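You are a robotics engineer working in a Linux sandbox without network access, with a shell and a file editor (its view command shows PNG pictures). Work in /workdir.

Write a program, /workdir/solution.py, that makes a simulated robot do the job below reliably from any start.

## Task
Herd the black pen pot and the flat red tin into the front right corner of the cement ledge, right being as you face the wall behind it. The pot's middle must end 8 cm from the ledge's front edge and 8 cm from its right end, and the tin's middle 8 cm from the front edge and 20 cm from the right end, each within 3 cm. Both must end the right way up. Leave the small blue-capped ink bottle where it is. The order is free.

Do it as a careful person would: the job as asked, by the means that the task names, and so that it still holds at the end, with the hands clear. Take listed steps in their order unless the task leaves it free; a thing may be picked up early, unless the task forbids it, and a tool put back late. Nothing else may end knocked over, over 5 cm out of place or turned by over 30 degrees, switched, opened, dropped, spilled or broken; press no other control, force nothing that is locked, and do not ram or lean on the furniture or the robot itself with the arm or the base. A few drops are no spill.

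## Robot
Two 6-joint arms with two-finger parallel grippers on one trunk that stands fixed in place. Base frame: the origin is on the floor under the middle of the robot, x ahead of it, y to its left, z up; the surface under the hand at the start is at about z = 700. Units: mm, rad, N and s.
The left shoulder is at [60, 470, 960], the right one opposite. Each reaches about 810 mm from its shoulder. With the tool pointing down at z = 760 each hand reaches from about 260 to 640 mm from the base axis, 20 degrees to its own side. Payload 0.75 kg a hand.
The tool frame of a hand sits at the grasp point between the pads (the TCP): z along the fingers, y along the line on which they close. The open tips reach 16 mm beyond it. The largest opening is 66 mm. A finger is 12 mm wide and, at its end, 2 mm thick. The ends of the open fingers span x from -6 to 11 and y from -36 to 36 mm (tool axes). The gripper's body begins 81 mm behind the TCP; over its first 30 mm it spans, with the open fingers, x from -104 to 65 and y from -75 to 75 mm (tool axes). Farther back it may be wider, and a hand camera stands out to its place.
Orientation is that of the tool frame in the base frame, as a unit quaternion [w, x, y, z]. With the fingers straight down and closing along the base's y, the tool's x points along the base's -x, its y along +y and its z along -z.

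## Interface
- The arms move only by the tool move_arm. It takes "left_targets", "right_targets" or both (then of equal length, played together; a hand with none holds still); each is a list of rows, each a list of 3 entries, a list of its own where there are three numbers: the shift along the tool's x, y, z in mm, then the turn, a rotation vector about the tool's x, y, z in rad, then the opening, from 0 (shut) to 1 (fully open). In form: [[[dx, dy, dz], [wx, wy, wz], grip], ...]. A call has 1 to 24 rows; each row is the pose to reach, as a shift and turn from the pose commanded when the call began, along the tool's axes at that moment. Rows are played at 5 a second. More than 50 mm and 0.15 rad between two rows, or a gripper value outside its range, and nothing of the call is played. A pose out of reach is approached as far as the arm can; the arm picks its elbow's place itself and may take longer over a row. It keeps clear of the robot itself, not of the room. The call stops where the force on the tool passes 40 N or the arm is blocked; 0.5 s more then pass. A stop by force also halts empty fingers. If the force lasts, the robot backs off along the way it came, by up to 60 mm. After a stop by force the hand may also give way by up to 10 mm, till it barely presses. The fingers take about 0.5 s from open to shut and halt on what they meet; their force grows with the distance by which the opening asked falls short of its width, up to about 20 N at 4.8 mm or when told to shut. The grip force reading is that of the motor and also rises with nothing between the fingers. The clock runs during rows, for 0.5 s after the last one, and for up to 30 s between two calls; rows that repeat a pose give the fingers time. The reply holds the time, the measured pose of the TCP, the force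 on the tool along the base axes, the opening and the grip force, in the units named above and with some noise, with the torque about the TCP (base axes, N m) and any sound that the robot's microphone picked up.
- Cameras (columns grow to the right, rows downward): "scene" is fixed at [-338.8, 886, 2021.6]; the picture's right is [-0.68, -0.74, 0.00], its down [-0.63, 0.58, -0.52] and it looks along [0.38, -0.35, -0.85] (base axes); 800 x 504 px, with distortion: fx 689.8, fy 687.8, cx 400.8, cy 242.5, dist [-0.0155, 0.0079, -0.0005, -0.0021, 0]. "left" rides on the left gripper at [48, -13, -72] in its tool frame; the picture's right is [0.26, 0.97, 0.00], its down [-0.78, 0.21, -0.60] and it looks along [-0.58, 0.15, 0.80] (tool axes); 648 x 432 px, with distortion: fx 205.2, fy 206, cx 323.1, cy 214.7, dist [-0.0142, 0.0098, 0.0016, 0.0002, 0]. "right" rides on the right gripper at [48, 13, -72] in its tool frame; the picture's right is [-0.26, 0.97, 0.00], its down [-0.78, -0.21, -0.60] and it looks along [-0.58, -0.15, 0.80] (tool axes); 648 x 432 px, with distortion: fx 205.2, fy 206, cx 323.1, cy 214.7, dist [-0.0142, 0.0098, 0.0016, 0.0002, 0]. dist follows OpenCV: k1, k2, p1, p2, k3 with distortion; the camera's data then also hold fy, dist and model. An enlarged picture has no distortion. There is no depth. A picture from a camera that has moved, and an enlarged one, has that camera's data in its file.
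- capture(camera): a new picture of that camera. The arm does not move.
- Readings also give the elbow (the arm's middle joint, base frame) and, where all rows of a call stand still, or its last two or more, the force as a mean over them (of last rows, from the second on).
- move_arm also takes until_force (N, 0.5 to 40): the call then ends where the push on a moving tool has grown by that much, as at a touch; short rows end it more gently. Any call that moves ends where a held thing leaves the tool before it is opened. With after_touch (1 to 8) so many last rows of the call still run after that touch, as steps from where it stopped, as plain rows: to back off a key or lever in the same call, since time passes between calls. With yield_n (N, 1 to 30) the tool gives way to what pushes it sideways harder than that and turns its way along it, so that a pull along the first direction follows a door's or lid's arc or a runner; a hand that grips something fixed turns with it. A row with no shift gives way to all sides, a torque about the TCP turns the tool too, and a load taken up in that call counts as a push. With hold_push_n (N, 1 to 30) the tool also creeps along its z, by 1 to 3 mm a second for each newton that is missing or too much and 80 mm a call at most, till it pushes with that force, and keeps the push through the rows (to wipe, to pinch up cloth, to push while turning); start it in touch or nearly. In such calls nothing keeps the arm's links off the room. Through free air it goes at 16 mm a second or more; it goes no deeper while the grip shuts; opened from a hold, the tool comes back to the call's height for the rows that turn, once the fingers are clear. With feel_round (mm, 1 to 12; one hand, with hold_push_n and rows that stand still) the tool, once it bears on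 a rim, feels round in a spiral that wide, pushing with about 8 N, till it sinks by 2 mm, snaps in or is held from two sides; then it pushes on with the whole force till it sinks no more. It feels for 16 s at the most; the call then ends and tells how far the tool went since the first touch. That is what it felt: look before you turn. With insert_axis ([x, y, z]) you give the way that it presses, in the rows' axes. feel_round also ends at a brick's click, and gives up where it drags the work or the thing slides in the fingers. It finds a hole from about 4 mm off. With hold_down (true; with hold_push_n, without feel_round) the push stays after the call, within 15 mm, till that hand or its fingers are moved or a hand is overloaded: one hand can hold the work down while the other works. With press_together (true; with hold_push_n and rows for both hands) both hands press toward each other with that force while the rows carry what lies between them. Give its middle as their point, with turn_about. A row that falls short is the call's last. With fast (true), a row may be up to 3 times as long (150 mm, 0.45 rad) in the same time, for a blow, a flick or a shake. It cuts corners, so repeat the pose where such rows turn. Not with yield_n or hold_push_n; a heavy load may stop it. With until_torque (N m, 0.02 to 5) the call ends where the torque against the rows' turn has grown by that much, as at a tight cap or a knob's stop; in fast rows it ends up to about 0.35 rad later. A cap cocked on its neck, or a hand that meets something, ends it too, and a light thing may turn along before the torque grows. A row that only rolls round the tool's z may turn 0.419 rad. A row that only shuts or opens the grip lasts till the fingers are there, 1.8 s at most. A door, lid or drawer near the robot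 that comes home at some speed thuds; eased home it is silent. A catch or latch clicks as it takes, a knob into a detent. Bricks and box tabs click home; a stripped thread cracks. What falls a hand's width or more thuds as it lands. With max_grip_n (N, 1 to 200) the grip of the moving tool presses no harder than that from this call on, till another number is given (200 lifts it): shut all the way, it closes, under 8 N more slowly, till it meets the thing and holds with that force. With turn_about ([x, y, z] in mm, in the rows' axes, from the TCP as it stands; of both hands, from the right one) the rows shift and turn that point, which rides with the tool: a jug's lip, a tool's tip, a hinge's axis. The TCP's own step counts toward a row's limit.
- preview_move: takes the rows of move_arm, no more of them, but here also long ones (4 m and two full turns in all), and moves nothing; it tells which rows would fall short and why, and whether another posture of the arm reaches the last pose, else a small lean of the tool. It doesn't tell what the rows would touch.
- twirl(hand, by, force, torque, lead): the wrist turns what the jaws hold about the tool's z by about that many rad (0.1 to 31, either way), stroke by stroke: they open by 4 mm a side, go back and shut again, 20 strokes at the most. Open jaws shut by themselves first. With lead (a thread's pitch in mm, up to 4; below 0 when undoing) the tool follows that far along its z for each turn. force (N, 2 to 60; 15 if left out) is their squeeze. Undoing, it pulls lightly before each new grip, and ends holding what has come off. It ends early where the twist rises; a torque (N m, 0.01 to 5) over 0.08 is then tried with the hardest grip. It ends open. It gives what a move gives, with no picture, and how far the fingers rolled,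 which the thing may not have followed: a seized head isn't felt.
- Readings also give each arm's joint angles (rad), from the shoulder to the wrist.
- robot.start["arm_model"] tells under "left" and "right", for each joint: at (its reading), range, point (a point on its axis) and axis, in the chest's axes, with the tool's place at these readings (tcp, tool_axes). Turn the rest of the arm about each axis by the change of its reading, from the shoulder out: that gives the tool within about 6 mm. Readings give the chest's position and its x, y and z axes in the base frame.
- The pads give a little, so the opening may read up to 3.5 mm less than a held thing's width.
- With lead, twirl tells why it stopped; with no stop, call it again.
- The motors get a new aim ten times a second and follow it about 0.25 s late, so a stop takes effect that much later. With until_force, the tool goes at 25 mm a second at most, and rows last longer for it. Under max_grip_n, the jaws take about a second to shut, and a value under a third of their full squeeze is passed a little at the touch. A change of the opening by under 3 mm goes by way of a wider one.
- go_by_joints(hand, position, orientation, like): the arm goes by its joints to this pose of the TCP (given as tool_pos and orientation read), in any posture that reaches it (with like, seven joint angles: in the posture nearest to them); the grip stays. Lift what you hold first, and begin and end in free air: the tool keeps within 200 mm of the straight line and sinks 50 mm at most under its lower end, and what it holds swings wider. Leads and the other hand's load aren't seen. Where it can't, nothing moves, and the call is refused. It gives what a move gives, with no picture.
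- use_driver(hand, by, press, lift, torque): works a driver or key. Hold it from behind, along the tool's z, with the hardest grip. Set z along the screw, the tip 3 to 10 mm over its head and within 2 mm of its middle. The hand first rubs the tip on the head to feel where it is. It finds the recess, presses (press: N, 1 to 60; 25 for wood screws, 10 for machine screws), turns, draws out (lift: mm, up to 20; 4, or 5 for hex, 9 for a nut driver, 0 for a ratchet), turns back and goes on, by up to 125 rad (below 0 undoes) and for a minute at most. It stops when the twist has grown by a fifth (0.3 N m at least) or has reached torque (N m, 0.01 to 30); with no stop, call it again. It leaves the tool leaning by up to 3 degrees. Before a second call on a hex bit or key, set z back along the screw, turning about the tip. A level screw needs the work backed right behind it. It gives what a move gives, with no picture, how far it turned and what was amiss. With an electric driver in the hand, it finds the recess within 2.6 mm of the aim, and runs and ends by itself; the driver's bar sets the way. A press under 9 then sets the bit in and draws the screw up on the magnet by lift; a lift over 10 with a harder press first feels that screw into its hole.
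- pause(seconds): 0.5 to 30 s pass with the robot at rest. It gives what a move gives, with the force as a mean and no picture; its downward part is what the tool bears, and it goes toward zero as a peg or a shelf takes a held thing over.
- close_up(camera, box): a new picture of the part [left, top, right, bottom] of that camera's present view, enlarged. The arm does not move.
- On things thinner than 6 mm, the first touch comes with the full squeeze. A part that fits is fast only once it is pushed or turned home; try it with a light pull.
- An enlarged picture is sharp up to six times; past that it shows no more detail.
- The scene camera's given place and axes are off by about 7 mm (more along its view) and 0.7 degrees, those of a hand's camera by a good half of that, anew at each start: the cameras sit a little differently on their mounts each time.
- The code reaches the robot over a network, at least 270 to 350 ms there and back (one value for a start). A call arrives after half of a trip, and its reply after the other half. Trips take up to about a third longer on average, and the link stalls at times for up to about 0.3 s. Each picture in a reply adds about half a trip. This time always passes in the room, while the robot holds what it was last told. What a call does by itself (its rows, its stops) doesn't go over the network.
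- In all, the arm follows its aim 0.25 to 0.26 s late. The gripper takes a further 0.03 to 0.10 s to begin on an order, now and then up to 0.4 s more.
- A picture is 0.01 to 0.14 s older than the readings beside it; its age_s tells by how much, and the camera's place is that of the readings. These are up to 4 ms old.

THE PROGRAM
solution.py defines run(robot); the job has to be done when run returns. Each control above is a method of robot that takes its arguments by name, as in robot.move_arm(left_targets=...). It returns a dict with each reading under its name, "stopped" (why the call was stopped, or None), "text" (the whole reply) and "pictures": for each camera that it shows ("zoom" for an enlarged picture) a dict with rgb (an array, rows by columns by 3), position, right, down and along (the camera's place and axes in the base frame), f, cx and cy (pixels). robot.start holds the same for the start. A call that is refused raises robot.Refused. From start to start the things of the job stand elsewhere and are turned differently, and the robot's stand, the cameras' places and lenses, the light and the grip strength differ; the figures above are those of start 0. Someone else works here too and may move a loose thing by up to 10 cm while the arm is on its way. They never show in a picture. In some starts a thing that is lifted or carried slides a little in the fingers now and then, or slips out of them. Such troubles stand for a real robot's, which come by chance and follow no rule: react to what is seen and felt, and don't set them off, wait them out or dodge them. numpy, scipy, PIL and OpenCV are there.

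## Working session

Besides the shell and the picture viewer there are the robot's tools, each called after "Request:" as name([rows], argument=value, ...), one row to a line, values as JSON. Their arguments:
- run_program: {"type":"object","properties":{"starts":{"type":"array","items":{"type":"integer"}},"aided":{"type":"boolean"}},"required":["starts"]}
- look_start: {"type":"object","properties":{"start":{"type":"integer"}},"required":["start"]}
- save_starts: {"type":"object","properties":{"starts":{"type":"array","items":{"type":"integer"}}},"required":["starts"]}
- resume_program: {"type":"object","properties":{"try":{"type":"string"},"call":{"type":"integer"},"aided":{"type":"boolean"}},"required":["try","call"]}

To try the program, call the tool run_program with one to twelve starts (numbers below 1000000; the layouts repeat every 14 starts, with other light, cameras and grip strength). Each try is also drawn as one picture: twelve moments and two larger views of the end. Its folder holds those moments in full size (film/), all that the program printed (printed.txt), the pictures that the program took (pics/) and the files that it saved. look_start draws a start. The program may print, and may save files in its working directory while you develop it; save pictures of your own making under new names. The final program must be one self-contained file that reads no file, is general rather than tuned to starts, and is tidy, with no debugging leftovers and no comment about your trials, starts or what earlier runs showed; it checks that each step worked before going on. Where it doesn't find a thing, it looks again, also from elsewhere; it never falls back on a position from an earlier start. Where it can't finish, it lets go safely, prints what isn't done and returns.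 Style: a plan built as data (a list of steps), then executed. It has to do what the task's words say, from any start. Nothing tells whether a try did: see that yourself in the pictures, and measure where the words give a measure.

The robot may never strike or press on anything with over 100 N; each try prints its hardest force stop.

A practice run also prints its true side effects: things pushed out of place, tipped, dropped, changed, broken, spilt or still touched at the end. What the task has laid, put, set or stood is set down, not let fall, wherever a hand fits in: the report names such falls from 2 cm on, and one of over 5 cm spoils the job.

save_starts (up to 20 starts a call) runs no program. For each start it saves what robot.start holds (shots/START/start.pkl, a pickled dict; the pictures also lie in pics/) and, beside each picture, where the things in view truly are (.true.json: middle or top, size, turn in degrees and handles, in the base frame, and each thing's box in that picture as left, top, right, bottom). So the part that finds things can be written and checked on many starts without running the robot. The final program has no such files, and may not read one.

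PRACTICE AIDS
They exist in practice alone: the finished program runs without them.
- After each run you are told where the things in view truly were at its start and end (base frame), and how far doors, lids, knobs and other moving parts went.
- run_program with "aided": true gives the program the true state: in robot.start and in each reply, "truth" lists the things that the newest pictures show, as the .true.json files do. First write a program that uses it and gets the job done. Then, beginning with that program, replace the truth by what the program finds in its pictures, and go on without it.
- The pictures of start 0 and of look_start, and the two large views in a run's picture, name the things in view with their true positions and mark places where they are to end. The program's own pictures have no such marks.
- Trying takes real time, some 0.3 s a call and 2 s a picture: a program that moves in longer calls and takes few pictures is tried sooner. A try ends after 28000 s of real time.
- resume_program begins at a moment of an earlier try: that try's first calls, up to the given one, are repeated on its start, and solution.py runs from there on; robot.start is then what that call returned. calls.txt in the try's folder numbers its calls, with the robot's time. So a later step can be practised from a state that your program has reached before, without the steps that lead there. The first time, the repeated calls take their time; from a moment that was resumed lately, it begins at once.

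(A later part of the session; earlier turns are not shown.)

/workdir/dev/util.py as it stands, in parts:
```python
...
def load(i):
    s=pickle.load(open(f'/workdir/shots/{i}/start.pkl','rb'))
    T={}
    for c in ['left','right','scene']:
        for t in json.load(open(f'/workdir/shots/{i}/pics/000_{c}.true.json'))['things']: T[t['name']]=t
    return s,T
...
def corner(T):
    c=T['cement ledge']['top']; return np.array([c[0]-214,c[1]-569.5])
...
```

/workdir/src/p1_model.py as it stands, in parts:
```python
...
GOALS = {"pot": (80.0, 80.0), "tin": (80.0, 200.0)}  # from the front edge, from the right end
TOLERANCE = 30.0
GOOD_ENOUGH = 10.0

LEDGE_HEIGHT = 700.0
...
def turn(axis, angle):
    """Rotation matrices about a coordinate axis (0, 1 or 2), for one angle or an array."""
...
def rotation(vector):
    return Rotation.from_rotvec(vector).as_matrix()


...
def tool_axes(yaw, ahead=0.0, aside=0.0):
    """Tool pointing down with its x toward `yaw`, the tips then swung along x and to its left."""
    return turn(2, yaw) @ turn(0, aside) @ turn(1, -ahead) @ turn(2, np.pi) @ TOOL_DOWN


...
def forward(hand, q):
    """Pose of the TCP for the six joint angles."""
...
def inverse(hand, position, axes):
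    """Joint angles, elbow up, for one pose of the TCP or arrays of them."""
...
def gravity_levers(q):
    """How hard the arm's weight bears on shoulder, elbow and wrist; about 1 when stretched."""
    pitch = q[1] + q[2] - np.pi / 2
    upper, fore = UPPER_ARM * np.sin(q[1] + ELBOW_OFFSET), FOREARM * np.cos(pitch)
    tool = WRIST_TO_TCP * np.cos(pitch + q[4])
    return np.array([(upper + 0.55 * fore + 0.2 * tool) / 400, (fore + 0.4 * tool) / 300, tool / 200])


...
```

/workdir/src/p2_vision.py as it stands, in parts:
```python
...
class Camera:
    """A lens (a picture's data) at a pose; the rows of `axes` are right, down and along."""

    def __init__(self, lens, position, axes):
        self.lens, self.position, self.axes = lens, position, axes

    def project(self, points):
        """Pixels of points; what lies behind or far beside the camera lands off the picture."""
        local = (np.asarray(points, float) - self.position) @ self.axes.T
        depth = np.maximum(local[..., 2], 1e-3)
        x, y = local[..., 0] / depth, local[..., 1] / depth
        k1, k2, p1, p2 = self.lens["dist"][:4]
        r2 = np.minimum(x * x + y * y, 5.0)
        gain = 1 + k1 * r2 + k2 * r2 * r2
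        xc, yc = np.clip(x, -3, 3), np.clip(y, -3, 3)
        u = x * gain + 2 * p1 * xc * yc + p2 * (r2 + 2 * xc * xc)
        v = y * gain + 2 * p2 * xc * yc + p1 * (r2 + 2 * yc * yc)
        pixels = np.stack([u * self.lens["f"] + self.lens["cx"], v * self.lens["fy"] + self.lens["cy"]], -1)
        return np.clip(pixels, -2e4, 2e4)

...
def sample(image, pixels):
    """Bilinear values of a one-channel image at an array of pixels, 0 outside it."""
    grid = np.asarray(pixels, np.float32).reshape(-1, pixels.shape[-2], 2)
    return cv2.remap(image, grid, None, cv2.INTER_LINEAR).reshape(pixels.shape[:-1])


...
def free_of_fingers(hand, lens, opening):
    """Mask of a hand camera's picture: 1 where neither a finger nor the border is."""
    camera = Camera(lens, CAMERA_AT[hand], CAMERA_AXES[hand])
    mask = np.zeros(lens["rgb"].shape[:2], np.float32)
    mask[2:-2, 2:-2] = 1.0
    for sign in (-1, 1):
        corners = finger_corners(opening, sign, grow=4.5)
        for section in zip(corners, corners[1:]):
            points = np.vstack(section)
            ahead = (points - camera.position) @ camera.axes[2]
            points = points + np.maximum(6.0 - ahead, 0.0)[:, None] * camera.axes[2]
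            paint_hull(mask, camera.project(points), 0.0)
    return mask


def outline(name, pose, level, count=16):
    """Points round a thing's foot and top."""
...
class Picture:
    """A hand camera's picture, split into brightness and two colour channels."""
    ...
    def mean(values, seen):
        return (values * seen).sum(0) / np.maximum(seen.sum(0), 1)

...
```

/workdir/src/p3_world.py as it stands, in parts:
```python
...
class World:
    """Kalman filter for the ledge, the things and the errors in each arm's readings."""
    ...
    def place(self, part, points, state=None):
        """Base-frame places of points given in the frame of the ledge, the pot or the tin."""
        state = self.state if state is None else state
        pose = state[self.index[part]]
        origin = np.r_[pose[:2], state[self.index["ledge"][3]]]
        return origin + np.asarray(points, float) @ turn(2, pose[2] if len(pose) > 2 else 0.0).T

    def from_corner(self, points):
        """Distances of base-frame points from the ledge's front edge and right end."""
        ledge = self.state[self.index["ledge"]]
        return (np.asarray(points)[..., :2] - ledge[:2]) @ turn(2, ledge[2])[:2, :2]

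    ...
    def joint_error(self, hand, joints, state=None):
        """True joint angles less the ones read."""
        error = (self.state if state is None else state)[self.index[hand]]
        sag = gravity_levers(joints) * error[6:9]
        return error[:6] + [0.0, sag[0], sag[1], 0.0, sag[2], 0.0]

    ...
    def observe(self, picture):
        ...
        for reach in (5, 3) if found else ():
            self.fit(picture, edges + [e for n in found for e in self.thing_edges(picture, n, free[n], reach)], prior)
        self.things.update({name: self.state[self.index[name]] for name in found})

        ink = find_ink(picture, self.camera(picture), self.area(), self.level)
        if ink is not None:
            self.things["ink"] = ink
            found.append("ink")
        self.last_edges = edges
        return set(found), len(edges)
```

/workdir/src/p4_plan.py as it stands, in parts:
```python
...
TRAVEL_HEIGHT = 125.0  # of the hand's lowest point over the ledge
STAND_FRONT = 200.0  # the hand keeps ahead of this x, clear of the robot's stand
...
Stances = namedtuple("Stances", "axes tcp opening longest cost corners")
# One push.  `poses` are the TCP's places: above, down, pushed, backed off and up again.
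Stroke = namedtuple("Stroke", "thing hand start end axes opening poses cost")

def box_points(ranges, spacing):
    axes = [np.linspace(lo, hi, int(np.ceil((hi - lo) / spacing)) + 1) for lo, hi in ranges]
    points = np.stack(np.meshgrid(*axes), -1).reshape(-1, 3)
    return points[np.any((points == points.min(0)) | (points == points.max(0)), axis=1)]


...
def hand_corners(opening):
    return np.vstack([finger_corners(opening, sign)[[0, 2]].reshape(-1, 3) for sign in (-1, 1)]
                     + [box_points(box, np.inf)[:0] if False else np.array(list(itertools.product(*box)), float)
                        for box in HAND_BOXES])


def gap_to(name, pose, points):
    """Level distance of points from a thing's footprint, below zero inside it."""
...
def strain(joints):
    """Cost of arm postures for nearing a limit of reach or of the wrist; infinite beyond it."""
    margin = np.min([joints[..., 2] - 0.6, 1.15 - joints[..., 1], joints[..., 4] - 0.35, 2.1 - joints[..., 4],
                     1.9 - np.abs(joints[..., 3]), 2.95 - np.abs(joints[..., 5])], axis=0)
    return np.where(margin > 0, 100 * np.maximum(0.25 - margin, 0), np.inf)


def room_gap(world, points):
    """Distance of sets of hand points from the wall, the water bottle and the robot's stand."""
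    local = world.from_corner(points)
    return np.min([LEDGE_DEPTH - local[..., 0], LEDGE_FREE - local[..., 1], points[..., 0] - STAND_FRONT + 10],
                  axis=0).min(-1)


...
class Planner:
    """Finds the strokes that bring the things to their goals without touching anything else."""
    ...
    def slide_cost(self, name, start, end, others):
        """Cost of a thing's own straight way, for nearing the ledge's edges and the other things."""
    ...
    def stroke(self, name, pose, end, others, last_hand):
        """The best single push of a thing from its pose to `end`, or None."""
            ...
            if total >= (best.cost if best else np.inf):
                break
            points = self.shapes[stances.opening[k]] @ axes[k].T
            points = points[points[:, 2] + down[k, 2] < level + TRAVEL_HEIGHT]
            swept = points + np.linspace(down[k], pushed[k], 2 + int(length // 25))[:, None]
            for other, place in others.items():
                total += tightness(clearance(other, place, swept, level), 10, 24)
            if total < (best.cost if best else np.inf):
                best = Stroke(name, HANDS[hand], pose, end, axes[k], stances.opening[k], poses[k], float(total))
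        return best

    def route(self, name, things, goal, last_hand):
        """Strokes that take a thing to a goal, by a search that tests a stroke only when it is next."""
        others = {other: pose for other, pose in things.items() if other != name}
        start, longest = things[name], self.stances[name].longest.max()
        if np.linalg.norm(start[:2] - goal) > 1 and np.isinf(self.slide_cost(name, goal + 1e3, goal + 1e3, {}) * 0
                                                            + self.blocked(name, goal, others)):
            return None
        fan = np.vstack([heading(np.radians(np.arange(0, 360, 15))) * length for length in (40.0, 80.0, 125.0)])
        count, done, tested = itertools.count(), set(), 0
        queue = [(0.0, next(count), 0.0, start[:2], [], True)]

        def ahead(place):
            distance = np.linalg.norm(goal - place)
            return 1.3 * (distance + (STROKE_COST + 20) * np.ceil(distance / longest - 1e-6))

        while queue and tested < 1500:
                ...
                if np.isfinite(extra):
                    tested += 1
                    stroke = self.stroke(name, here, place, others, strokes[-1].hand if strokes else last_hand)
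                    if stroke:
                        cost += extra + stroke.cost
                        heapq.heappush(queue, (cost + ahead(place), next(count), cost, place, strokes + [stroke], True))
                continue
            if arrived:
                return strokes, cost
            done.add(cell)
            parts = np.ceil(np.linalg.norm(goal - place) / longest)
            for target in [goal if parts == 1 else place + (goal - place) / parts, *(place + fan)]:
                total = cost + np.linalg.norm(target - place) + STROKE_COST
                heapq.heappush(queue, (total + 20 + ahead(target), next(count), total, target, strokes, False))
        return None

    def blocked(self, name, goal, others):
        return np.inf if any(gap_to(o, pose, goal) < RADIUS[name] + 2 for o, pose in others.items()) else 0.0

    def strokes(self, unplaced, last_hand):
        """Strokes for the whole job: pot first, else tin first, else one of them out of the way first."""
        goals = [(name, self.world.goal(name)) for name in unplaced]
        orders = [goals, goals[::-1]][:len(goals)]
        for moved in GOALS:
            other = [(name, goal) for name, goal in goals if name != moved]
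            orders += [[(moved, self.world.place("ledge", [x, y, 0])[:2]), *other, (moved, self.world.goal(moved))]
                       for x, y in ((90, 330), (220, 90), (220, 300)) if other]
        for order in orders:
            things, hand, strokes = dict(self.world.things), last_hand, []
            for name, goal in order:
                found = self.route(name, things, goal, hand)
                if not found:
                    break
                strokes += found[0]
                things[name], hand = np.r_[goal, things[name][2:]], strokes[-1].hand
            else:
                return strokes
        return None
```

```bash
cd /workdir
python3 - <<'E'
import re
p='src/p2_vision.py'; s=open(p).read()
s=re.sub(r"    global DBG.*\n","",s)
s=s.replace('''"""A lens (a picture's data) at a pose; the rows of `axes` are right, down and along."""''','''"""A lens (a picture's data) at one pose or many; the rows of `axes` are right, down and along."""''')
s=s.replace("local = (np.asarray(points, float) - self.position) @ self.axes.T","local = (np.asarray(points, float) - self.position) @ np.swapaxes(self.axes, -1, -2)")
s=s.replace("grow=4.5","grow=5.0")
open(p,'w').write(s)
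p='src/p4_plan.py'; s=open(p).read()
s=s.replace('''                     + [box_points(box, np.inf)[:0] if False else np.array(list(itertools.product(*box)), float)
                        for box in HAND_BOXES])''','''                     + [list(itertools.product(*box)) for box in HAND_BOXES])''')
s=s.replace('''        if np.linalg.norm(start[:2] - goal) > 1 and np.isinf(self.slide_cost(name, goal + 1e3, goal + 1e3, {}) * 0
                                                            + self.blocked(name, goal, others)):
            return None
''','''        if any(gap_to(other, pose, goal) < RADIUS[name] + 2 for other, pose in others.items()):
            return None
''')
s=s.replace('''    def blocked(self, name, goal, others):
        return np.inf if any(gap_to(o, pose, goal) < RADIUS[name] + 2 for o, pose in others.items()) else 0.0

''','')
s=s.replace("                return strokes, cost\n","                return strokes\n").replace("strokes += found[0]","strokes += found")
open(p,'w').write(s)
E
cat > src/p5_arm.py <<'E'
# ---------------------------------------------------------------- moving an arm

PUSH_STEP, LOWER_STEP, RAISE_STEP, TRAVEL_STEP = 8.0, 12.0, 20.0, 35.0  # mm in one row
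OFF_COURSE = 14.0  # a hand that ends this far from where it was sent has met something
PARKED = {"left": np.array([300.0, 420.0, 1010.0]), "right": np.array([300.0, -420.0, 1010.0])}


def give_range(joints):
    """How far the aim has to lead each soft joint as it turns backward, and as it turns forward."""
    levers = gravity_levers(joints)
    return ([-0.003, -0.051 * max(levers[0], 0.1), -0.013 * levers[1], -0.002, -0.003, -0.002],
            [0.002, -0.005, 0.002, 0.002, 0.002, 0.002])


def between(start, end, step, angle_step):
    """Evenly spaced poses from just after one pose up to another."""
    shift, swing = end[0] - start[0], Rotation.from_matrix(start[1].T @ end[1]).as_rotvec()
    count = int(max(np.linalg.norm(shift) / step, np.linalg.norm(swing) / angle_step)) + 1
    return [(start[0] + shift * share, start[1] @ rotation(swing * share)) for share in np.arange(1, count + 1) / count]


class Arm:
    """Takes one hand to true poses, making up for the errors of its readings and its joints' give."""

    def __init__(self, robot, hand, world):
        self.robot, self.hand, self.world = robot, hand, world
        self.read(robot.start)
        self.aim = self.tool  # the pose last commanded, from which the next rows count
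        self.aim_is_exact = False

    def read(self, reply):
        w, x, y, z = reply[f"{self.hand}_orientation"]
        self.tool = np.array(reply[f"{self.hand}_tool_pos"]), Rotation.from_quat([x, y, z, w]).as_matrix()
        self.opening = reply[f"{self.hand}_opening"]
        self.posture = reply[f"{self.hand}_joint angles"]

    def joints(self):
        joints = inverse(self.hand, *self.tool)
        return joints + self.world.joint_error(self.hand, joints)

    def pose(self):
        return forward(self.hand, self.joints())

    def picture(self):
        data = self.robot.capture(camera=self.hand)["pictures"][self.hand]
        return Picture(self.hand, data, self.tool, self.opening)

    def fix_aim(self):
        """Command an absolute pose, a little higher, so that it is known what the rows count from."""
        position, axes = self.tool[0] + [0.0, 0.0, 10.0], self.tool[1]
        x, y, z, w = Rotation.from_matrix(axes).as_quat().tolist()
        try:
            reply = self.robot.go_by_joints(hand=self.hand, position=position.tolist(), orientation=[w, x, y, z],
                                            like=self.posture)
        except self.robot.Refused:
            return
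        self.read(reply)
        self.aim, self.aim_is_exact = (position, axes), not reply["stopped"]

    def follow(self, poses, opening):
        """Play true poses, one a row.  Tells whether the hand got to the last one."""
        before = inverse(self.hand, *self.tool)
        lead, aims = inverse(self.hand, *self.aim) - before, [self.aim]
        for pose in poses:
            joints = inverse(self.hand, *pose)
            joints = joints - self.world.joint_error(self.hand, joints)
            lead, before = np.clip(lead + 30 * (joints - before), *give_range(joints)), joints
            aims += between(aims[-1], forward(self.hand, joints + lead), 48.0, 0.145)
        aims = aims[1:] + aims[-1:]
        for first in range(0, len(aims), 24):
            (origin, axes), part = self.aim, aims[first:first + 24]
            rows = [[(axes.T @ (position - origin)).tolist(), Rotation.from_matrix(axes.T @ turned).as_rotvec().tolist(),
                     opening / FULL_OPENING] for position, turned in part]
            try:
                reply = self.robot.move_arm(**{f"{self.hand}_targets": rows})
            except self.robot.Refused as refusal:
                print(f"A move of the {self.hand} arm was refused: {refusal}")
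                return False
            self.read(reply)
            self.aim = part[-1]
            if reply["stopped"]:
                print(f"The {self.hand} arm was stopped: {reply['stopped']}")
                self.aim, self.aim_is_exact = self.tool, False
                return False
        return np.linalg.norm(self.pose()[0] - poses[-1][0]) < OFF_COURSE

    def line(self, position, axes, opening, step):
        return self.follow(between(self.pose(), (position, axes), step, 0.1), opening)

    def rise(self):
        """Lift the hand straight up until it is over all the things."""
        position, axes = self.pose()
        missing = self.world.level + TRAVEL_HEIGHT - (position + hand_corners(self.opening) @ axes.T)[:, 2].min()
        return missing < 10 or self.line(position + [0.0, 0.0, missing], axes, min(self.opening, FULL_OPENING), RAISE_STEP)

    def travel(self, position, axes, opening):
        """Swing the hand over to a pose, bowing its way clear of the things, the wall and the stand."""
        if not self.rise():
            return False
        if not self.aim_is_exact:
            self.fix_aim()
        corners, start, goal = hand_corners(FULL_OPENING), self.joints(), inverse(self.hand, position, axes)
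        count = int(max(np.linalg.norm(position - self.pose()[0]) / TRAVEL_STEP, np.abs(goal - start).max() / 0.125)) + 2
        shares = np.linspace(0.0, 1.0, count + 1)
        poses = [forward(self.hand, start + (goal - start) * share) for share in shares]
        points = np.array([place + corners @ turned.T for place, turned in poses])
        gaps = np.array([LEDGE_DEPTH - self.world.from_corner(points)[..., 0].max(1), points[..., 0].min(1) - STAND_FRONT,
                         points[..., 2].min(1) - self.world.level - TRAVEL_HEIGHT]).T
        ends = np.outer(1 - shares, gaps[0]) + np.outer(shares, gaps[-1])
        wanted = np.minimum(ends + 40 * np.sin(np.pi * shares)[:, None], [40.0, 10.0, 20.0])
        shifts = np.maximum(wanted - gaps, 0) @ [[-1, 0, 0], [1, 0, 0], [0, 0, 1]]
        return self.follow([(place + shift, turned) for (place, turned), shift in zip(poses, shifts)][1:], opening)

    def park(self):
        if np.linalg.norm(self.pose()[0] - PARKED[self.hand]) < 40:
            return True
        return self.travel(PARKED[self.hand], TOOL_DOWN, FULL_OPENING)


# ---------------------------------------------------------------- choosing where to look from

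class Viewpoints:
    """Poses over the ledge from which one hand's camera can look at it."""

    def __init__(self, hand, lens):
        places = np.mgrid[270:540:50, -330:440:55, 930:1000:60].reshape(3, -1).T.astype(float)
        turns = np.array([tool_axes(np.radians(yaw), np.radians(ahead), np.radians(aside))
                          for yaw in range(0, 360, 30) for ahead in (0, 18) for aside in (-15, 0, 15)])
        places, turns = np.repeat(places, len(turns), 0), np.tile(turns, (len(places), 1, 1))
        joints = inverse(hand, places, turns)
        easy = (strain(joints) == 0) & (np.abs(joints[:, 5]) < 2.2)
        self.places, self.turns, self.joints = places[easy], turns[easy], joints[easy]
        self.corners = self.places[:, None] + hand_corners(FULL_OPENING) @ np.swapaxes(self.turns, 1, 2)
        self.lens_places = self.places + self.turns @ CAMERA_AT[hand]
        self.cameras = Camera(lens, self.lens_places[:, None], CAMERA_AXES[hand] @ np.swapaxes(self.turns, 1, 2))
        self.free = cv2.erode(free_of_fingers(hand, lens, FULL_OPENING), np.ones((15, 15)))
        self.used = np.zeros(len(self.places))

    def sees(self, points):
        return sample(self.free, self.cameras.project(points)) > 0.99

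    def quality(self, name, pose, level):
        """How well each viewpoint shows a thing there, from 0 to 1: whole, near and from above."""
        whole = self.sees(outline(name, pose, level, 8)).mean(1) ** 4
        off_plumb = np.linalg.norm(self.lens_places[:, :2] - pose[:2], axis=1)
        return whole * np.clip((400 - off_plumb) / 280, 0, 1)

    def merit(self, world, joints):
        """Worth of each viewpoint for showing the ledge's edges and lying near, less for an earlier use."""
        over = world.from_corner(self.lens_places)
        merit = -0.06 * np.abs(self.joints - joints).max(1) - 0.03 * np.abs(self.joints - joints).sum(1) - self.used
        for start, end, exposed in (((0, 0), (0, LEDGE_FREE), over[:, 0] > 20), ((0, 0), (LEDGE_DEPTH, 0), over[:, 1] > 20),
                                    ((LEDGE_DEPTH, 0), (LEDGE_DEPTH, LEDGE_FREE), True)):
            count = int(np.linalg.norm(np.subtract(end, start)) / 40)
            points = world.place("ledge", np.c_[np.linspace(start, end, count), np.zeros(count)])
            near = np.linalg.norm(points - self.lens_places[:, None], axis=2) < 600
            merit += 0.25 * exposed * np.minimum((self.sees(points) & near).sum(1) / 6, 1)
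        return np.where(room_gap(world, self.corners) > 25, merit, -np.inf)

    def avoid(self, k):
        """Make the viewpoints like this one less attractive, after it failed to show something."""
        self.used += 0.8 * np.exp(-np.sum((self.joints - self.joints[k]) ** 2 / [0.03, 0.03, 0.03, 0.3, 0.3, 0.5], 1))


E
cat > /tmp/t.py <<'E'
import sys,glob,time; sys.path.insert(0,'/workdir/dev')
from util import corner,load
exec(''.join(open(f).read() for f in sorted(glob.glob('/workdir/src/p[12345]_*.py'))))
s,T=load(3)
w=World(); w.state[:2]=corner(T)
for h in HANDS:
    t=time.time(); V=Viewpoints(h,s['pictures'][h]); print(len(V.places),time.time()-t)
    t=time.time(); m=V.merit(w,inverse(h,PARKED[h],TOOL_DOWN)); print(time.time()-t)
    for p in ([310,-70],[600,-80],[600,150],[330,330],[420,90]):
        t=time.time(); q=V.quality('pot',np.array(p,float),700); k=(m+1.5*q).argmax()
        print(h,p,V.places[k],V.joints[k].round(2),np.degrees(np.arctan2(V.turns[k][1,0],V.turns[k][0,0])).round(),q[k].round(2),m[k].round(2),'%.2f'%(time.time()-t))
print(T['magnet tin'])
E
python3 /tmp/t.py
```

```text
3730 0.015396833419799805
0.023850440979003906
left [310, -70] [320.   0. 990.] [1.01 0.48 1.13 0.14 1.3  0.99] 180.0 1.0 0.58 0.00
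left [600, -80] [420.  55. 930.] [ 0.97  0.72  0.94 -0.32  1.46 -1.62] 30.0 0.61 0.48 0.00
left [600, 150] [520. 165. 930.] [ 0.65  0.49  1.37 -0.24  0.94 -1.81] 35.0 1.0 0.44 0.00
left [330, 330] [320. 275. 930.] [ 0.78  0.12  1.9  -0.23  1.35 -0.72] 90.0 1.0 0.62 0.00
left [420, 90] [420. 165. 990.] [0.54 0.34 1.4  0.41 1.36 0.94] -155.0 1.0 0.58 0.00
3109 0.008503437042236328
0.014852046966552734
right [310, -70] [ 320. -110.  990.] [0.77 0.32 1.42 0.41 1.46 0.67] -175.0 1.0 0.62 0.00
right [600, -80] [ 520. -110.  930.] [ 0.74  0.62  1.14 -0.26  1.05 -1.75] -35.0 1.0 0.23 0.00
right [600, 150] [470.   0. 930.] [ 0.88  0.74  0.91 -0.09  1.09 -2.19] -5.0 0.67 0.31 0.00
right [330, 330] [320.  55. 930.] [1.07 0.71 0.95 0.13 1.26 1.04] 180.0 0.31 0.43 0.00
right [420, 90] [370.   0. 990.] [0.98 0.57 1.   0.02 1.32 1.5 ] 150.0 1.0 0.5 0.00
{'name': 'magnet tin', 'centre': [424.0, 87.0, 717.0], 'size': [72.0, 102.0, 34.0], 'yaw': -57.0, 'tilt': 0, 'foot_top_z': [700.0, 734.0], 'box': [423, 306, 485, 343]}
```

```bash
cd /workdir
python3 - <<'E'
p='src/p5_arm.py'; s=open(p).read()
a=s.index("    def sees(self, points):"); b=s.index("    def merit(")
s=s[:a]+'''    def sees(self, points):
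        return sample(self.free, self.cameras.project(points)) > 0.99

    def quality(self, world, name, place):
        """How well each viewpoint would show a thing at a place, from 0 to 1: whole, near and from above."""
        points = outline(name, np.r_[place[:2], 0.0] if len(place) < 3 else place, world.level, 8)
        seen = self.sees(points)
        if name != "pot" and "pot" in world.things:
            rays = self.lens_places[:, None] - points
            for z in world.level + np.array([0.65, 1.0]) * HEIGHT["pot"]:
                seen &= gap_to("pot", world.things["pot"], points + rays * (z - points[:, 2:]) / rays[..., 2:]) > 0
        off_plumb = np.linalg.norm(self.lens_places[:, :2] - place[:2], axis=1)
        return seen.mean(1) ** 4 * np.clip((400 - off_plumb) / 280, 0, 1)

'''+s[b:]
open(p,'w').write(s)
E
cat > src/p6_job.py <<'E'
# ---------------------------------------------------------------- the job, as steps

Step = namedtuple("Step", "action arguments")

MOST_PLANS, MOST_STROKES, MOST_LOOKS = 70, 30, 10
# Poses that show all the ledge's edges wherever it lies: the TCP's x and y, and yaw, ahead and aside in degrees.
SURVEY = [(305, -30, 180, 18, 0), (380, -100, 250, 0, 5), (330, -90, 180, 10, 0), (370, -20, 140, 10, 0),
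          (350, -60, 220, 15, 0), (320, -120, 150, 15, 0)]


class Job:
    """Builds the list of steps that is left to do; each step tells whether the plan still holds."""

    def __init__(self, robot):
        self.world = World()
        self.planner = Planner(self.world)
        self.arms = {hand: Arm(robot, hand, self.world) for hand in HANDS}
        self.views = {hand: Viewpoints(hand, robot.start["pictures"][hand]) for hand in HANDS}
        self.hand = "right"  # the hand at work; the other one is parked
        self.surveyed = set()  # hands whose errors have been measured against the ledge
        self.seen_by = {}  # name: the hand that has measured the thing since it was last pushed
        self.expected = {}  # name: where a thing that is not measured should be
        self.given_up = set()
        self.checked = False  # whether the last thing done was to measure both things together
        self.strokes = 0
        self.fine_strokes = dict.fromkeys(GOALS, 0)

    def miss(self, name):
        return float(np.linalg.norm(self.world.things[name][:2] - self.world.goal(name)))

    def unplaced(self):
        """Things that are still to be pushed; the aim gets less strict as small corrections add up."""
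        return [name for name in GOALS if self.miss(name) > GOOD_ENOUGH + 4 * min(self.fine_strokes[name], 3)]

    # ------------------------------------------------------------ plans

    def plan(self):
        """The steps from here on; none when the job is done or nothing more can be done."""
        if self.given_up - {"ink"}:
            return []
        if not self.surveyed:
            return [Step(self.take, ("right",))]
        missing = [name for name in HEIGHT if name not in self.world.things and name not in self.given_up]
        if missing:
            return [Step(self.find, (missing[0],))]
        unplaced = self.unplaced() if self.strokes < MOST_STROKES else []
        strokes = self.planner.strokes(unplaced, self.hand) if unplaced else []
        steps = [step for stroke in strokes or [] for step in self.stroke_steps(stroke)]
        return steps + [Step(self.check, ())] if steps or not self.checked else []

    def stroke_steps(self, stroke):
        above, down, pushed, backed, up = stroke.poses
        arm, grip = self.arms[stroke.hand], (stroke.axes, stroke.opening)
        return [Step(self.take, (stroke.hand,)),
                Step(self.measure, (stroke,)),
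                Step(arm.travel, (above, *grip)),
                Step(self.confirm, (stroke.thing,)),
                Step(arm.line, (down, *grip, LOWER_STEP)),
                Step(self.confirm, (stroke.thing,)),
                Step(self.push, (stroke,)),
                Step(arm.line, (backed, *grip, PUSH_STEP)),
                Step(arm.line, (up, *grip, RAISE_STEP)),
                Step(self.find, (stroke.thing,))]

    # ------------------------------------------------------------ steps

    def take(self, hand):
        """Work on with this hand: park the other one, and survey the ledge when it is first used."""
        other = next(h for h in HANDS if h != hand)
        if not self.arms[other].park():
            return False
        self.hand = hand
        if hand in self.surveyed:
            return True
        good = 0
        for x, y, yaw, ahead, aside in SURVEY:
            side = SIDE[hand]
            axes = tool_axes(np.radians(side * yaw), np.radians(ahead), np.radians(side * aside))
            good += self.look(np.array([x, y * side, 1000.0]), axes)[1] == 3
            if good == 2:
                self.surveyed.add(hand)
                return False
        self.given_up.add("ledge")
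        return False

    def look(self, position, axes):
        """Take in a picture from a pose.  Returns the names of the things found and the count of ledge edges."""
        arm = self.arms[self.hand]
        self.checked = False
        if not arm.travel(position, axes, FULL_OPENING):
            return set(), 0
        found, edges = self.world.observe(arm.picture())
        self.seen_by.update(dict.fromkeys(found, self.hand))
        return found, edges

    def look_from_best(self, gain):
        """Look from the viewpoint with the best gain, and forget what should have shown there but did not."""
        views, world = self.views[self.hand], self.world
        shown = {name: views.quality(world, name, pose) for name, pose in world.things.items()}
        k = (2 * gain + 0.15 * sum(shown.values()) + views.merit(world, self.arms[self.hand].joints())).argmax()
        found, edges = self.look(views.places[k], views.turns[k])
        for name in shown:
            if name not in found and shown[name][k] > 0.7:
                self.forget(name)
        return k, found, edges

    def forget(self, name, expected=None):
        pose = self.world.things.pop(name, None)
        self.expected[name] = pose[:2] if expected is None else expected
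        self.seen_by.pop(name, None)

    def find(self, name):
        """Look for a thing where it should be, then round there, then all over the ledge."""
        world = self.world
        cells = np.mgrid[40:LEDGE_DEPTH:70, 40:LEDGE_FREE - 100:70, 0:1].reshape(3, -1).T
        places = world.place("ledge", cells)[:, :2]
        chance = np.full(len(places), 1.0)
        if name in self.expected:
            chance += 30 * np.exp(-0.5 * (np.linalg.norm(places - self.expected[name], axis=1) / 70) ** 2)
            places, chance = np.vstack([places, self.expected[name]]), np.r_[chance, 4 * chance.sum()]
        quality = {hand: np.array([views.quality(world, name, place) for place in places]).T
                   for hand, views in self.views.items()}
        for _ in range(MOST_LOOKS):
            gains = {hand: quality[hand] @ chance / chance.sum() for hand in HANDS}
            self.take(max(HANDS, key=lambda hand: gains[hand].max() * (2.0 if hand == self.hand else 1.0)))
            if name in world.things:
                return True
            gain = gains[self.hand]
            k, found, _ = self.look_from_best(gain / gain.max())
            if name in found:
                return True
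            chance *= 1 - 0.9 * np.sqrt(quality[self.hand][k])
            self.views[self.hand].avoid(k)
        self.given_up.add(name)
        return False

    def measure(self, stroke):
        """Have the pushing hand's own camera tell that the thing stands where the stroke begins."""
        name = stroke.thing
        if self.seen_by.get(name) != stroke.hand:
            self.look_from_best(self.views[self.hand].quality(self.world, name, self.world.things[name]))
            self.seen_by[name] = stroke.hand
        return stroke.things_unmoved(self.world)

    def confirm(self, name):
        picture = self.arms[self.hand].picture()
        return True

    def push(self, stroke):
        self.strokes += 1
        self.fine_strokes[stroke.thing] += self.miss(stroke.thing) < TOLERANCE
        self.forget(stroke.thing, stroke.end)
        return self.arms[stroke.hand].line(stroke.poses[2], stroke.axes, stroke.opening, PUSH_STEP)

    def check(self):
        """Measure both things in one picture, with the hands well clear of them."""
        self.take("right")
        views, world = self.views["right"], self.world
        if not all(name in world.things for name in GOALS):
            return False
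        k, found, edges = self.look_from_best(np.prod([views.quality(world, n, world.things[n]) for n in GOALS], 0))
        self.checked = found >= set(GOALS) and edges >= 2
        if not self.checked:
            views.avoid(k)
        return self.checked

    def report(self):
        for name in sorted(self.given_up):
            print(f"Not found: the {name}.")
        for name in GOALS:
            if name not in self.world.things:
                print(f"Not done: the {name}'s place is not known.")
                continue
            front, right = self.world.from_corner(self.world.things[name])
            verdict = "Done" if self.miss(name) <= TOLERANCE else "Not done"
            print(f"{verdict}: the {name} is {front:.0f} mm from the front edge and {right:.0f} mm from the right end.")


def run(robot):
    job = Job(robot)
    for _ in range(MOST_PLANS):
        steps = job.plan()
        if not steps:
            break
        for step in steps:
            if not step.action(*step.arguments):
                break
    for arm in job.arms.values():
        arm.rise()
    job.report()
E
python3 - <<'E'
p='/workdir/src/p6_job.py'; s=open(p).read()
s=s.replace("        return stroke.things_unmoved(self.world)\n","""        return self.world.things.keys() == stroke.scene.keys() and all(
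            np.allclose(self.world.things[other], pose, atol=0.01) for other, pose in stroke.scene.items())
""")
open(p,'w').write(s)
p='/workdir/src/p4_plan.py'; s=open(p).read()
s=s.replace('''# One push.  `poses` are the TCP's places: above, down, pushed, backed off and up again.
Stroke = namedtuple("Stroke", "thing hand start end axes opening poses cost")''','''# One push.  `scene` holds all things' poses before it; `poses` are the TCP's places: above, down,
# pushed, backed off and up again.
Stroke = namedtuple("Stroke", "thing hand scene end axes opening poses cost")''')
s=s.replace("best = Stroke(name, HANDS[hand], pose, end, axes[k], stances.opening[k], poses[k], float(total))","best = Stroke(name, HANDS[hand], {name: pose, **others}, end, axes[k], float(stances.opening[k]),\n                              poses[k], float(total))")
open(p,'w').write(s)
E
cat > dev/tail.py <<'E'


# ================================================================ DEV ONLY
import pickle, time
NM={'pot':'pot for spent markers','tin':'magnet tin','ink':'ink refill pot'}
def desc(s):
    st=s.scene[s.thing]; d=np.arctan2(*(s.end-st[:2])[::-1]); z=turn(2,-d)@s.axes[:,2]; x=turn(2,-d)@s.axes[:,0]
    return '%s %s d%.0f L%.0f o%.0f a%.0f s%.0f tw%.0f h%.0f c%.0f'%(s.thing,s.hand[0],np.degrees(d)%360,np.linalg.norm(s.end-st[:2]),s.opening,np.degrees(np.arcsin(z[0])),np.degrees(np.arctan2(z[1],-z[2])),np.degrees(np.arctan2(x[1],x[0])),(s.poses[1]+s.axes@TIP)[2]-700,s.cost)
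class Spy:
    def __init__(s,r):
        s.r=r; s.start=r.start; s.Refused=r.Refused; s.T={}; s.clock=0; s.n=0; s.note(r.start); s.last=r.start
    def note(s,rep):
        s.clock=rep.get('clock',s.clock)
        for t in rep.get('truth',[]) or []: s.T[t['name']]=t
        s.seen={t['name'] for t in rep.get('truth',[]) or []}
        if 'left_tool_pos' in rep: s.last=rep
        return rep
    def __getattr__(s,k):
        def f(**kw): s.n+=1; return s.note(getattr(s.r,k)(**kw))
        return f
_run=run
def run(robot):
    import copy
    spy=Spy(robot); D=[]; LOG=open('log.txt','w'); ctx={}
    def log(*a): print('%5.0f #%d'%(spy.clock,spy.n),*a,file=LOG,flush=True)
    def tr(n):
        t=spy.T.get(NM[n]); return None if t is None else np.array(t['centre'][:2])
    def cor():
        t=spy.T.get('cement ledge'); return None if t is None else np.array(t['top'][:2])-[214,569.5]
    pic0=Arm.picture
    def picture(a):
        p=pic0(a); D.append(dict(h=a.hand,tag=ctx.get('tag','look'),thing=ctx.get('thing'),pic=p.data,tool=a.tool,opening=a.opening,truth=copy.deepcopy(spy.T),world=copy.deepcopy(a.world.__dict__),call=spy.n)); return p
    Arm.picture=picture
    obs0=World.observe
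    def observe(w,p):
        found,ne=obs0(w,p); s=''; c=cor()
        for n in sorted(found):
            s+=f' {n} {w.from_corner(w.things[n]).round(0)}'
            if c is not None and tr(n) is not None:
                s+=f'e{(w.from_corner(w.things[n])-(tr(n)-c)).round(0)}'
                if n=='tin': s+='%.0f'%((np.degrees(w.things[n][2])-spy.T[NM[n]]['yaw']+90)%180-90)
                if spy.T[NM[n]].get('tilt'): s+=' TILT %s'%spy.T[NM[n]]['tilt']
        l=w.state[:4]
        log('look',len(D)-1,p.hand[0],ne,'ledge',(l[:2]-(0 if c is None else c)).round(0),'%.1f %.0f'%(np.degrees(l[2]),l[3]),s)
        return found,ne
    World.observe=observe
    conf0=Job.confirm
    def confirm(j,*a):
        n=a[0] if isinstance(a[0],str) else a[0].thing
        ctx.update(tag='confirm',thing=n); before=j.world.things[n].copy(); p0=j.arms[j.hand].pose()[0]; r=conf0(j,*a); ctx.clear()
        rel=(j.arms[j.hand].pose()[0]-p0).round(0)
        log('  confirm',len(D)-1,r,getattr(j.world,'dbg',''),'hand corr',rel,'' if tr(n) is None else 'true-est %s'%((tr(n)-cor())-j.world.from_corner(before)).round(0)); return r
    Job.confirm=confirm
    push0=Job.push
    def push(j,s):
        log('PUSH',desc(s),'to',j.world.from_corner(s.end).round(0)); r=push0(j,s); a=j.arms[s.hand]
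        log('   ->',r,'track',(a.pose()[0]-s.poses[2]).round(0),'F',np.round(spy.last[s.hand+'_contact_force'])); return r
    Job.push=push
    fol0=Arm.follow
    def follow(a,poses,o):
        r=fol0(a,poses,o); e=a.pose()[0]-poses[-1][0]
        if not r or np.linalg.norm(e)>5: log('  follow',a.hand[0],r,'err',e.round(0),'at',poses[-1][0].round(0),spy.last['stopped'] or '')
        return r
    Arm.follow=follow
    pl0=Planner.strokes
    def strokes(p,*a):
        t=time.process_time(); S=pl0(p,*a); log('plan %.1fs'%(time.process_time()-t),a[0],None if S is None else ' '.join(s.thing[0]+s.hand[0] for s in S)); return S
    Planner.strokes=strokes
    try: _run(spy)
    finally:
        pickle.dump(D,open('D.pkl','wb')); print('clock',spy.clock,'calls',spy.n)
E
cat > build.sh <<'E'
#!/bin/bash
cd /workdir
cat src/p[1-6]_*.py > solution.py
[ "$1" = dev ] && cat dev/tail.py >> solution.py
python3 -m py_compile solution.py && wc -l solution.py
E
chmod +x build.sh; ./build.sh dev
```

```text
1283 solution.py
```

Request:
run_program(starts=[0], aided=true)

```text
start 0: the program crashed; ended at 153 s after 76 calls; force stops 0; side effects: none; picture: runs/012_start0/film.png
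truly, at the start (base frame, mm): pot for spent markers middle [357.0, 99.0, 749.0], turned 174.0 degrees; cement ledge top [444.0, 419.0, 700.0], turned -90.0 degrees; magnet tin middle [326.0, 326.0, 717.0], turned 79.0 degrees; refill pot cap middle [530.0, 403.0, 752.0], turned -90.0 degrees; ink refill pot middle [530.0, 403.0, 728.0], turned -90.0 degrees; magnet tin lid middle [326.0, 327.0, 740.0], turned to -0.0 degrees (shut 0.0, open 105.0)
truly, at the end (base frame, mm): pot for spent markers middle [314.0, -67.0, 749.0], turned 148.0 degrees; cement ledge top [444.0, 419.0, 700.0], turned -90.0 degrees; magnet tin middle [315.0, 51.0, 717.0], turned 71.0 degrees; magnet tin lid middle [316.0, 52.0, 740.0], turned to -0.0 degrees (shut 0.0, open 105.0); refill pot cap middle [530.0, 403.0, 752.0], turned -90.0 degrees; ink refill pot middle [530.0, 403.0, 728.0], turned -90.0 degrees
truly, parts that move: magnet tin lid turns from 0 (shut) to 105 (open) degrees: -0 at the start, -0 to -0 on the way, -0 at the end
Done: the pot is 82 mm from the front edge and 80 mm from the right end.
Done: the tin is 83 mm from the front edge and 199 mm from the right end.
Traceback (most recent call last):
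  File "solution.py", line 1283, in run
    pickle.dump(D,open('D.pkl','wb')); print('clock',spy.clock,'calls',spy.n)
    ~~~~~~~~~~~^^^^^^^^^^^^^^^^^^^^^^
_pickle.PicklingError: Can't pickle <class '<run_path>.Edges'>: import of module '<run_path>' failed
```

```bash
cd /workdir; cat runs/012_start0/log.txt; ls runs/012_start0 runs/012_start0/pics | head -30
```

```text
    8 #5 look 0 r 3 ledge [7. 3.] 0.5 700  tin [ 94. 474.]e[-2. -3.]1
   12 #7 look 1 r 3 ledge [5. 5.] 0.4 700  ink [299. 555.]e[-1.  1.]
   16 #9 look 2 r 3 ledge [3. 3.] 0.4 700  tin [ 93. 479.]e[-3.  2.]1
   24 #12 look 3 l 3 ledge [2. 4.] 0.6 699  ink [301. 557.]e[1. 3.] pot [132. 258.]e[5. 8.] tin [ 97. 490.]e[ 1. 14.]-0
   29 #14 look 4 l 3 ledge [6. 5.] 0.7 699  pot [134. 253.]e[7. 3.]
   29 #14 plan 0.0s ['pot', 'tin'] pl pl tl tl tl
   37 #17   confirm 5 True  hand corr [0. 0. 0.] true-est [-7. -3.]
   41 #19   confirm 6 True  hand corr [0. 0. 0.] true-est [-7. -3.]
   41 #19 PUSH pot l d255 L125 o46 a20 s0 tw-0 h27 c7 to [100. 132.]
   46 #20    -> True track [ 0.  3. -2.] F [-10.  13.   4.]
   52 #24 look 7 l 3 ledge [8. 8.] 0.6 700  ink [303. 554.]e[3. 0.] pot [ 88. 134.]e[1. 0.]
   52 #24 plan 0.0s ['pot', 'tin'] pl tl tl tl
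   55 #26   confirm 8 True  hand corr [0. 0. 0.] true-est [-1. -0.]
   58 #28   confirm 9 True  hand corr [0. 0. 0.] true-est [-1. -0.]
   58 #28 PUSH pot l d263 L54 o46 a20 s-0 tw-0 h39 c10 to [80. 80.]
   61 #29    -> True track [ 0.  1. -2.] F [-10.  16.   5.]
   68 #33 look 10 l 3 ledge [9. 8.] 0.7 700  ink [303. 552.]e[ 3. -2.]
   71 #35 look 11 l 3 ledge [11.  8.] 0.7 700  pot [74. 79.]e[ 2. -1.] tin [ 97. 480.]e[1. 4.]0
   71 #35 plan 0.0s ['tin'] tl tl tl
   76 #36   follow l True err [-4. -0. -4.] at [333. 416. 845.] 
   76 #37   confirm 12 True  hand corr [0. 0. 0.] true-est [-1. -4.]
   79 #39   confirm 13 True  hand corr [0. 0. 0.] true-est [-1. -4.]
   79 #39 PUSH tin l d270 L125 o46 a20 s-10 tw4 h18 c7 to [ 96. 355.]
   85 #40    -> True track [-0.  2. -1.] F [-9.  6.  6.]
   92 #44 look 14 l 3 ledge [12.  9.] 0.6 700  ink [301. 555.]e[1. 2.] tin [ 93. 357.]e[-1. -0.]0
   92 #44 plan 0.0s ['tin'] tl tl
   96 #46   confirm 15 True  hand corr [0. 0. 0.] true-est [1. 0.]
   99 #48   confirm 16 True  hand corr [0. 0. 0.] true-est [1. 0.]
   99 #48 PUSH tin l d270 L125 o46 a20 s-10 tw4 h18 c7 to [ 92. 232.]
  104 #49    -> True track [-1.  2. -1.] F [-9.  8.  6.]
  111 #53 look 17 l 3 ledge [12.  9.] 0.6 700  ink [302. 554.]e[2. 1.] tin [ 93. 232.]e[-1. -1.]1
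  111 #53 plan 0.0s ['tin'] tl
  114 #55   confirm 18 True  hand corr [0. 0. 0.] true-est [1. 1.]
  118 #57   confirm 19 True  hand corr [0. 0. 0.] true-est [1. 1.]
  118 #57 PUSH tin l d248 L35 o46 a20 s0 tw-0 h14 c3 to [ 80. 200.]
  121 #58    -> True track [-1.  2. -1.] F [-9. 10.  6.]
  127 #62 look 20 l 3 ledge [13.  9.] 0.5 700  ink [302. 554.]e[2. 0.] tin [ 85. 202.]e[-0.  1.]2
  135 #65 look 21 r 3 ledge [11.  9.] 0.4 700  ink [299. 558.]e[-1.  4.] pot [70. 77.]e[-2. -4.] tin [ 83. 199.]e[-2. -2.]1
  135 #65 plan 0.0s ['pot'] pr
  139 #67   confirm 22 True  hand corr [0. 0. 0.] true-est [2. 4.]
  142 #69   confirm 23 True  hand corr [0. 0. 0.] true-est [2. 4.]
  142 #69 PUSH pot r d18 L10 o46 a-0 s20 tw-161 h61 c128 to [80. 80.]
  144 #70    -> True track [-1. -1.  0.] F [-11. -11.   5.]
  150 #74 look 24 r 3 ledge [11.  9.] 0.4 701  ink [298. 557.]e[-2.  3.] pot [82. 80.]e[-2. -3.] tin [ 83. 199.]e[-2. -2.]1
  153 #76 look 25 r 3 ledge [11.  9.] 0.4 701  ink [300. 557.]e[-0.  4.] pot [82. 80.]e[-2. -3.] tin [ 83. 199.]e[-2. -3.]1
runs/012_start0:
D.pkl
calls.txt
film
film.png
log.txt
pics
printed.txt
solution.py

runs/012_start0/pics:
000_left.json
000_left.png
000_right.json
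000_right.png
000_scene.json
000_scene.png
006_right.json
006_right.png
009_right.json
009_right.png
011_right.json
011_right.png
015_left.json
015_left.png
018_left.json
018_left.png
022_left.json
022_left.png
025_left.json
```

View /workdir/runs/012_start0/film.png

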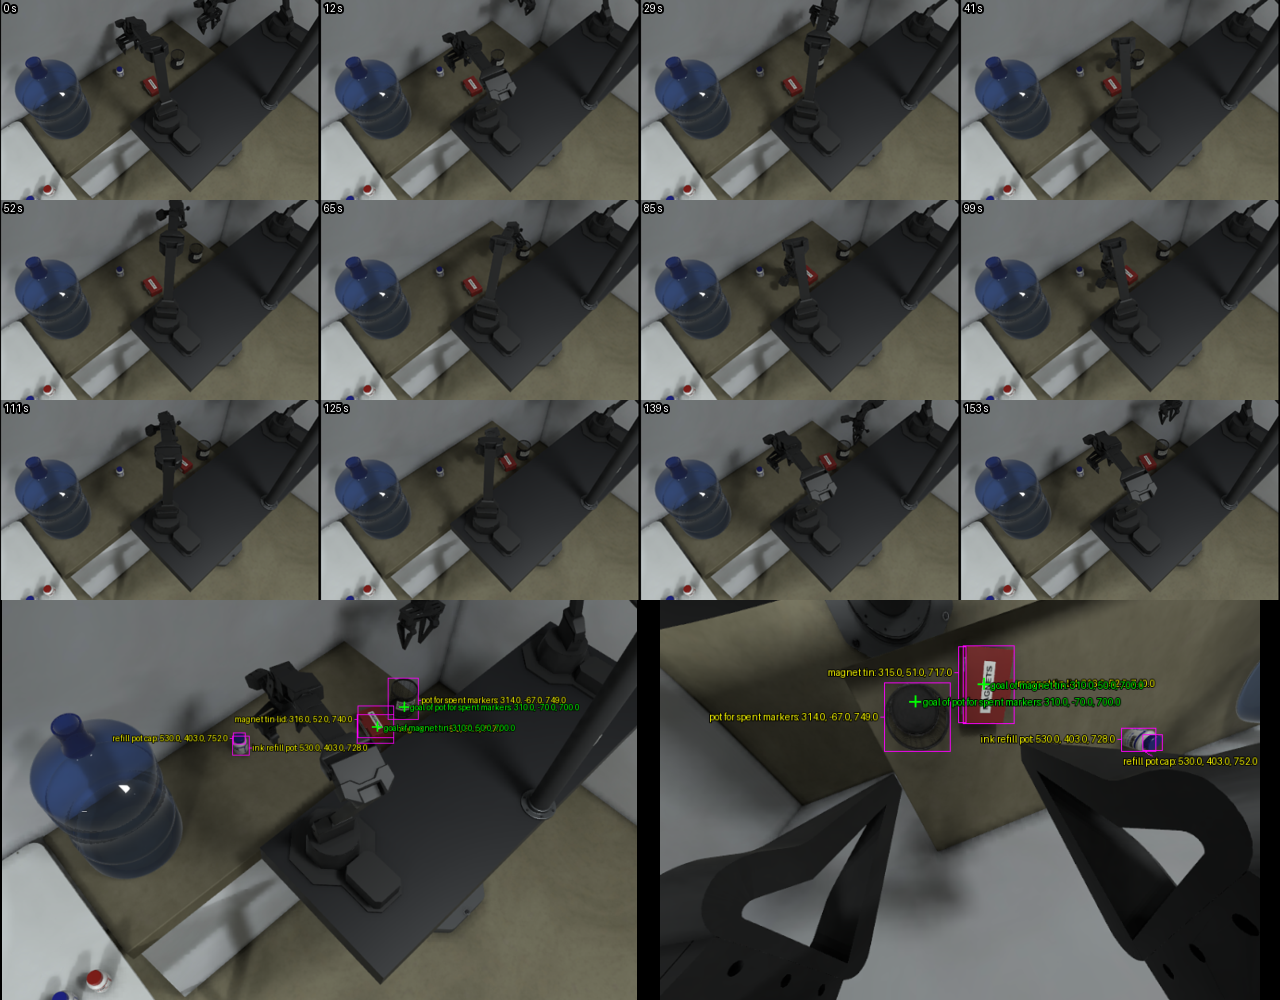

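```bash
cd /workdir
sed -i 's/        self.last_edges = edges\n//' src/p3_world.py
python3 - <<'E'
p='/workdir/src/p3_world.py'; s=open(p).read(); s=s.replace("        self.last_edges = edges\n",""); open(p,'w').write(s)
p='/workdir/src/p6_job.py'; s=open(p).read()
s=s.replace('''        """Things that are still to be pushed; the aim gets less strict as small corrections add up."""
        return [name for name in GOALS if self.miss(name) > GOOD_ENOUGH + 4 * min(self.fine_strokes[name], 3)]
''','''        """Things that are still to be pushed; one that has been near its goal is judged less strictly."""
        self.placed.update(name for name in GOALS if self.miss(name) < GOOD_ENOUGH)
        return [name for name in GOALS if self.miss(name) > (STILL_GOOD if name in self.placed else GOOD_ENOUGH)]
''')
s=s.replace("        self.fine_strokes = dict.fromkeys(GOALS, 0)\n","        self.placed = set()\n")
s=s.replace("        self.fine_strokes[stroke.thing] += self.miss(stroke.thing) < TOLERANCE\n","        if self.miss(stroke.thing) < TOLERANCE:\n            self.placed.add(stroke.thing)\n")
open(p,'w').write(s)
p='/workdir/src/p1_model.py'; s=open(p).read(); s=s.replace("GOOD_ENOUGH = 10.0\n","GOOD_ENOUGH, STILL_GOOD = 13.0, 19.0\n"); open(p,'w').write(s)
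E
./build.sh dev
```

```text
1284 solution.py
```

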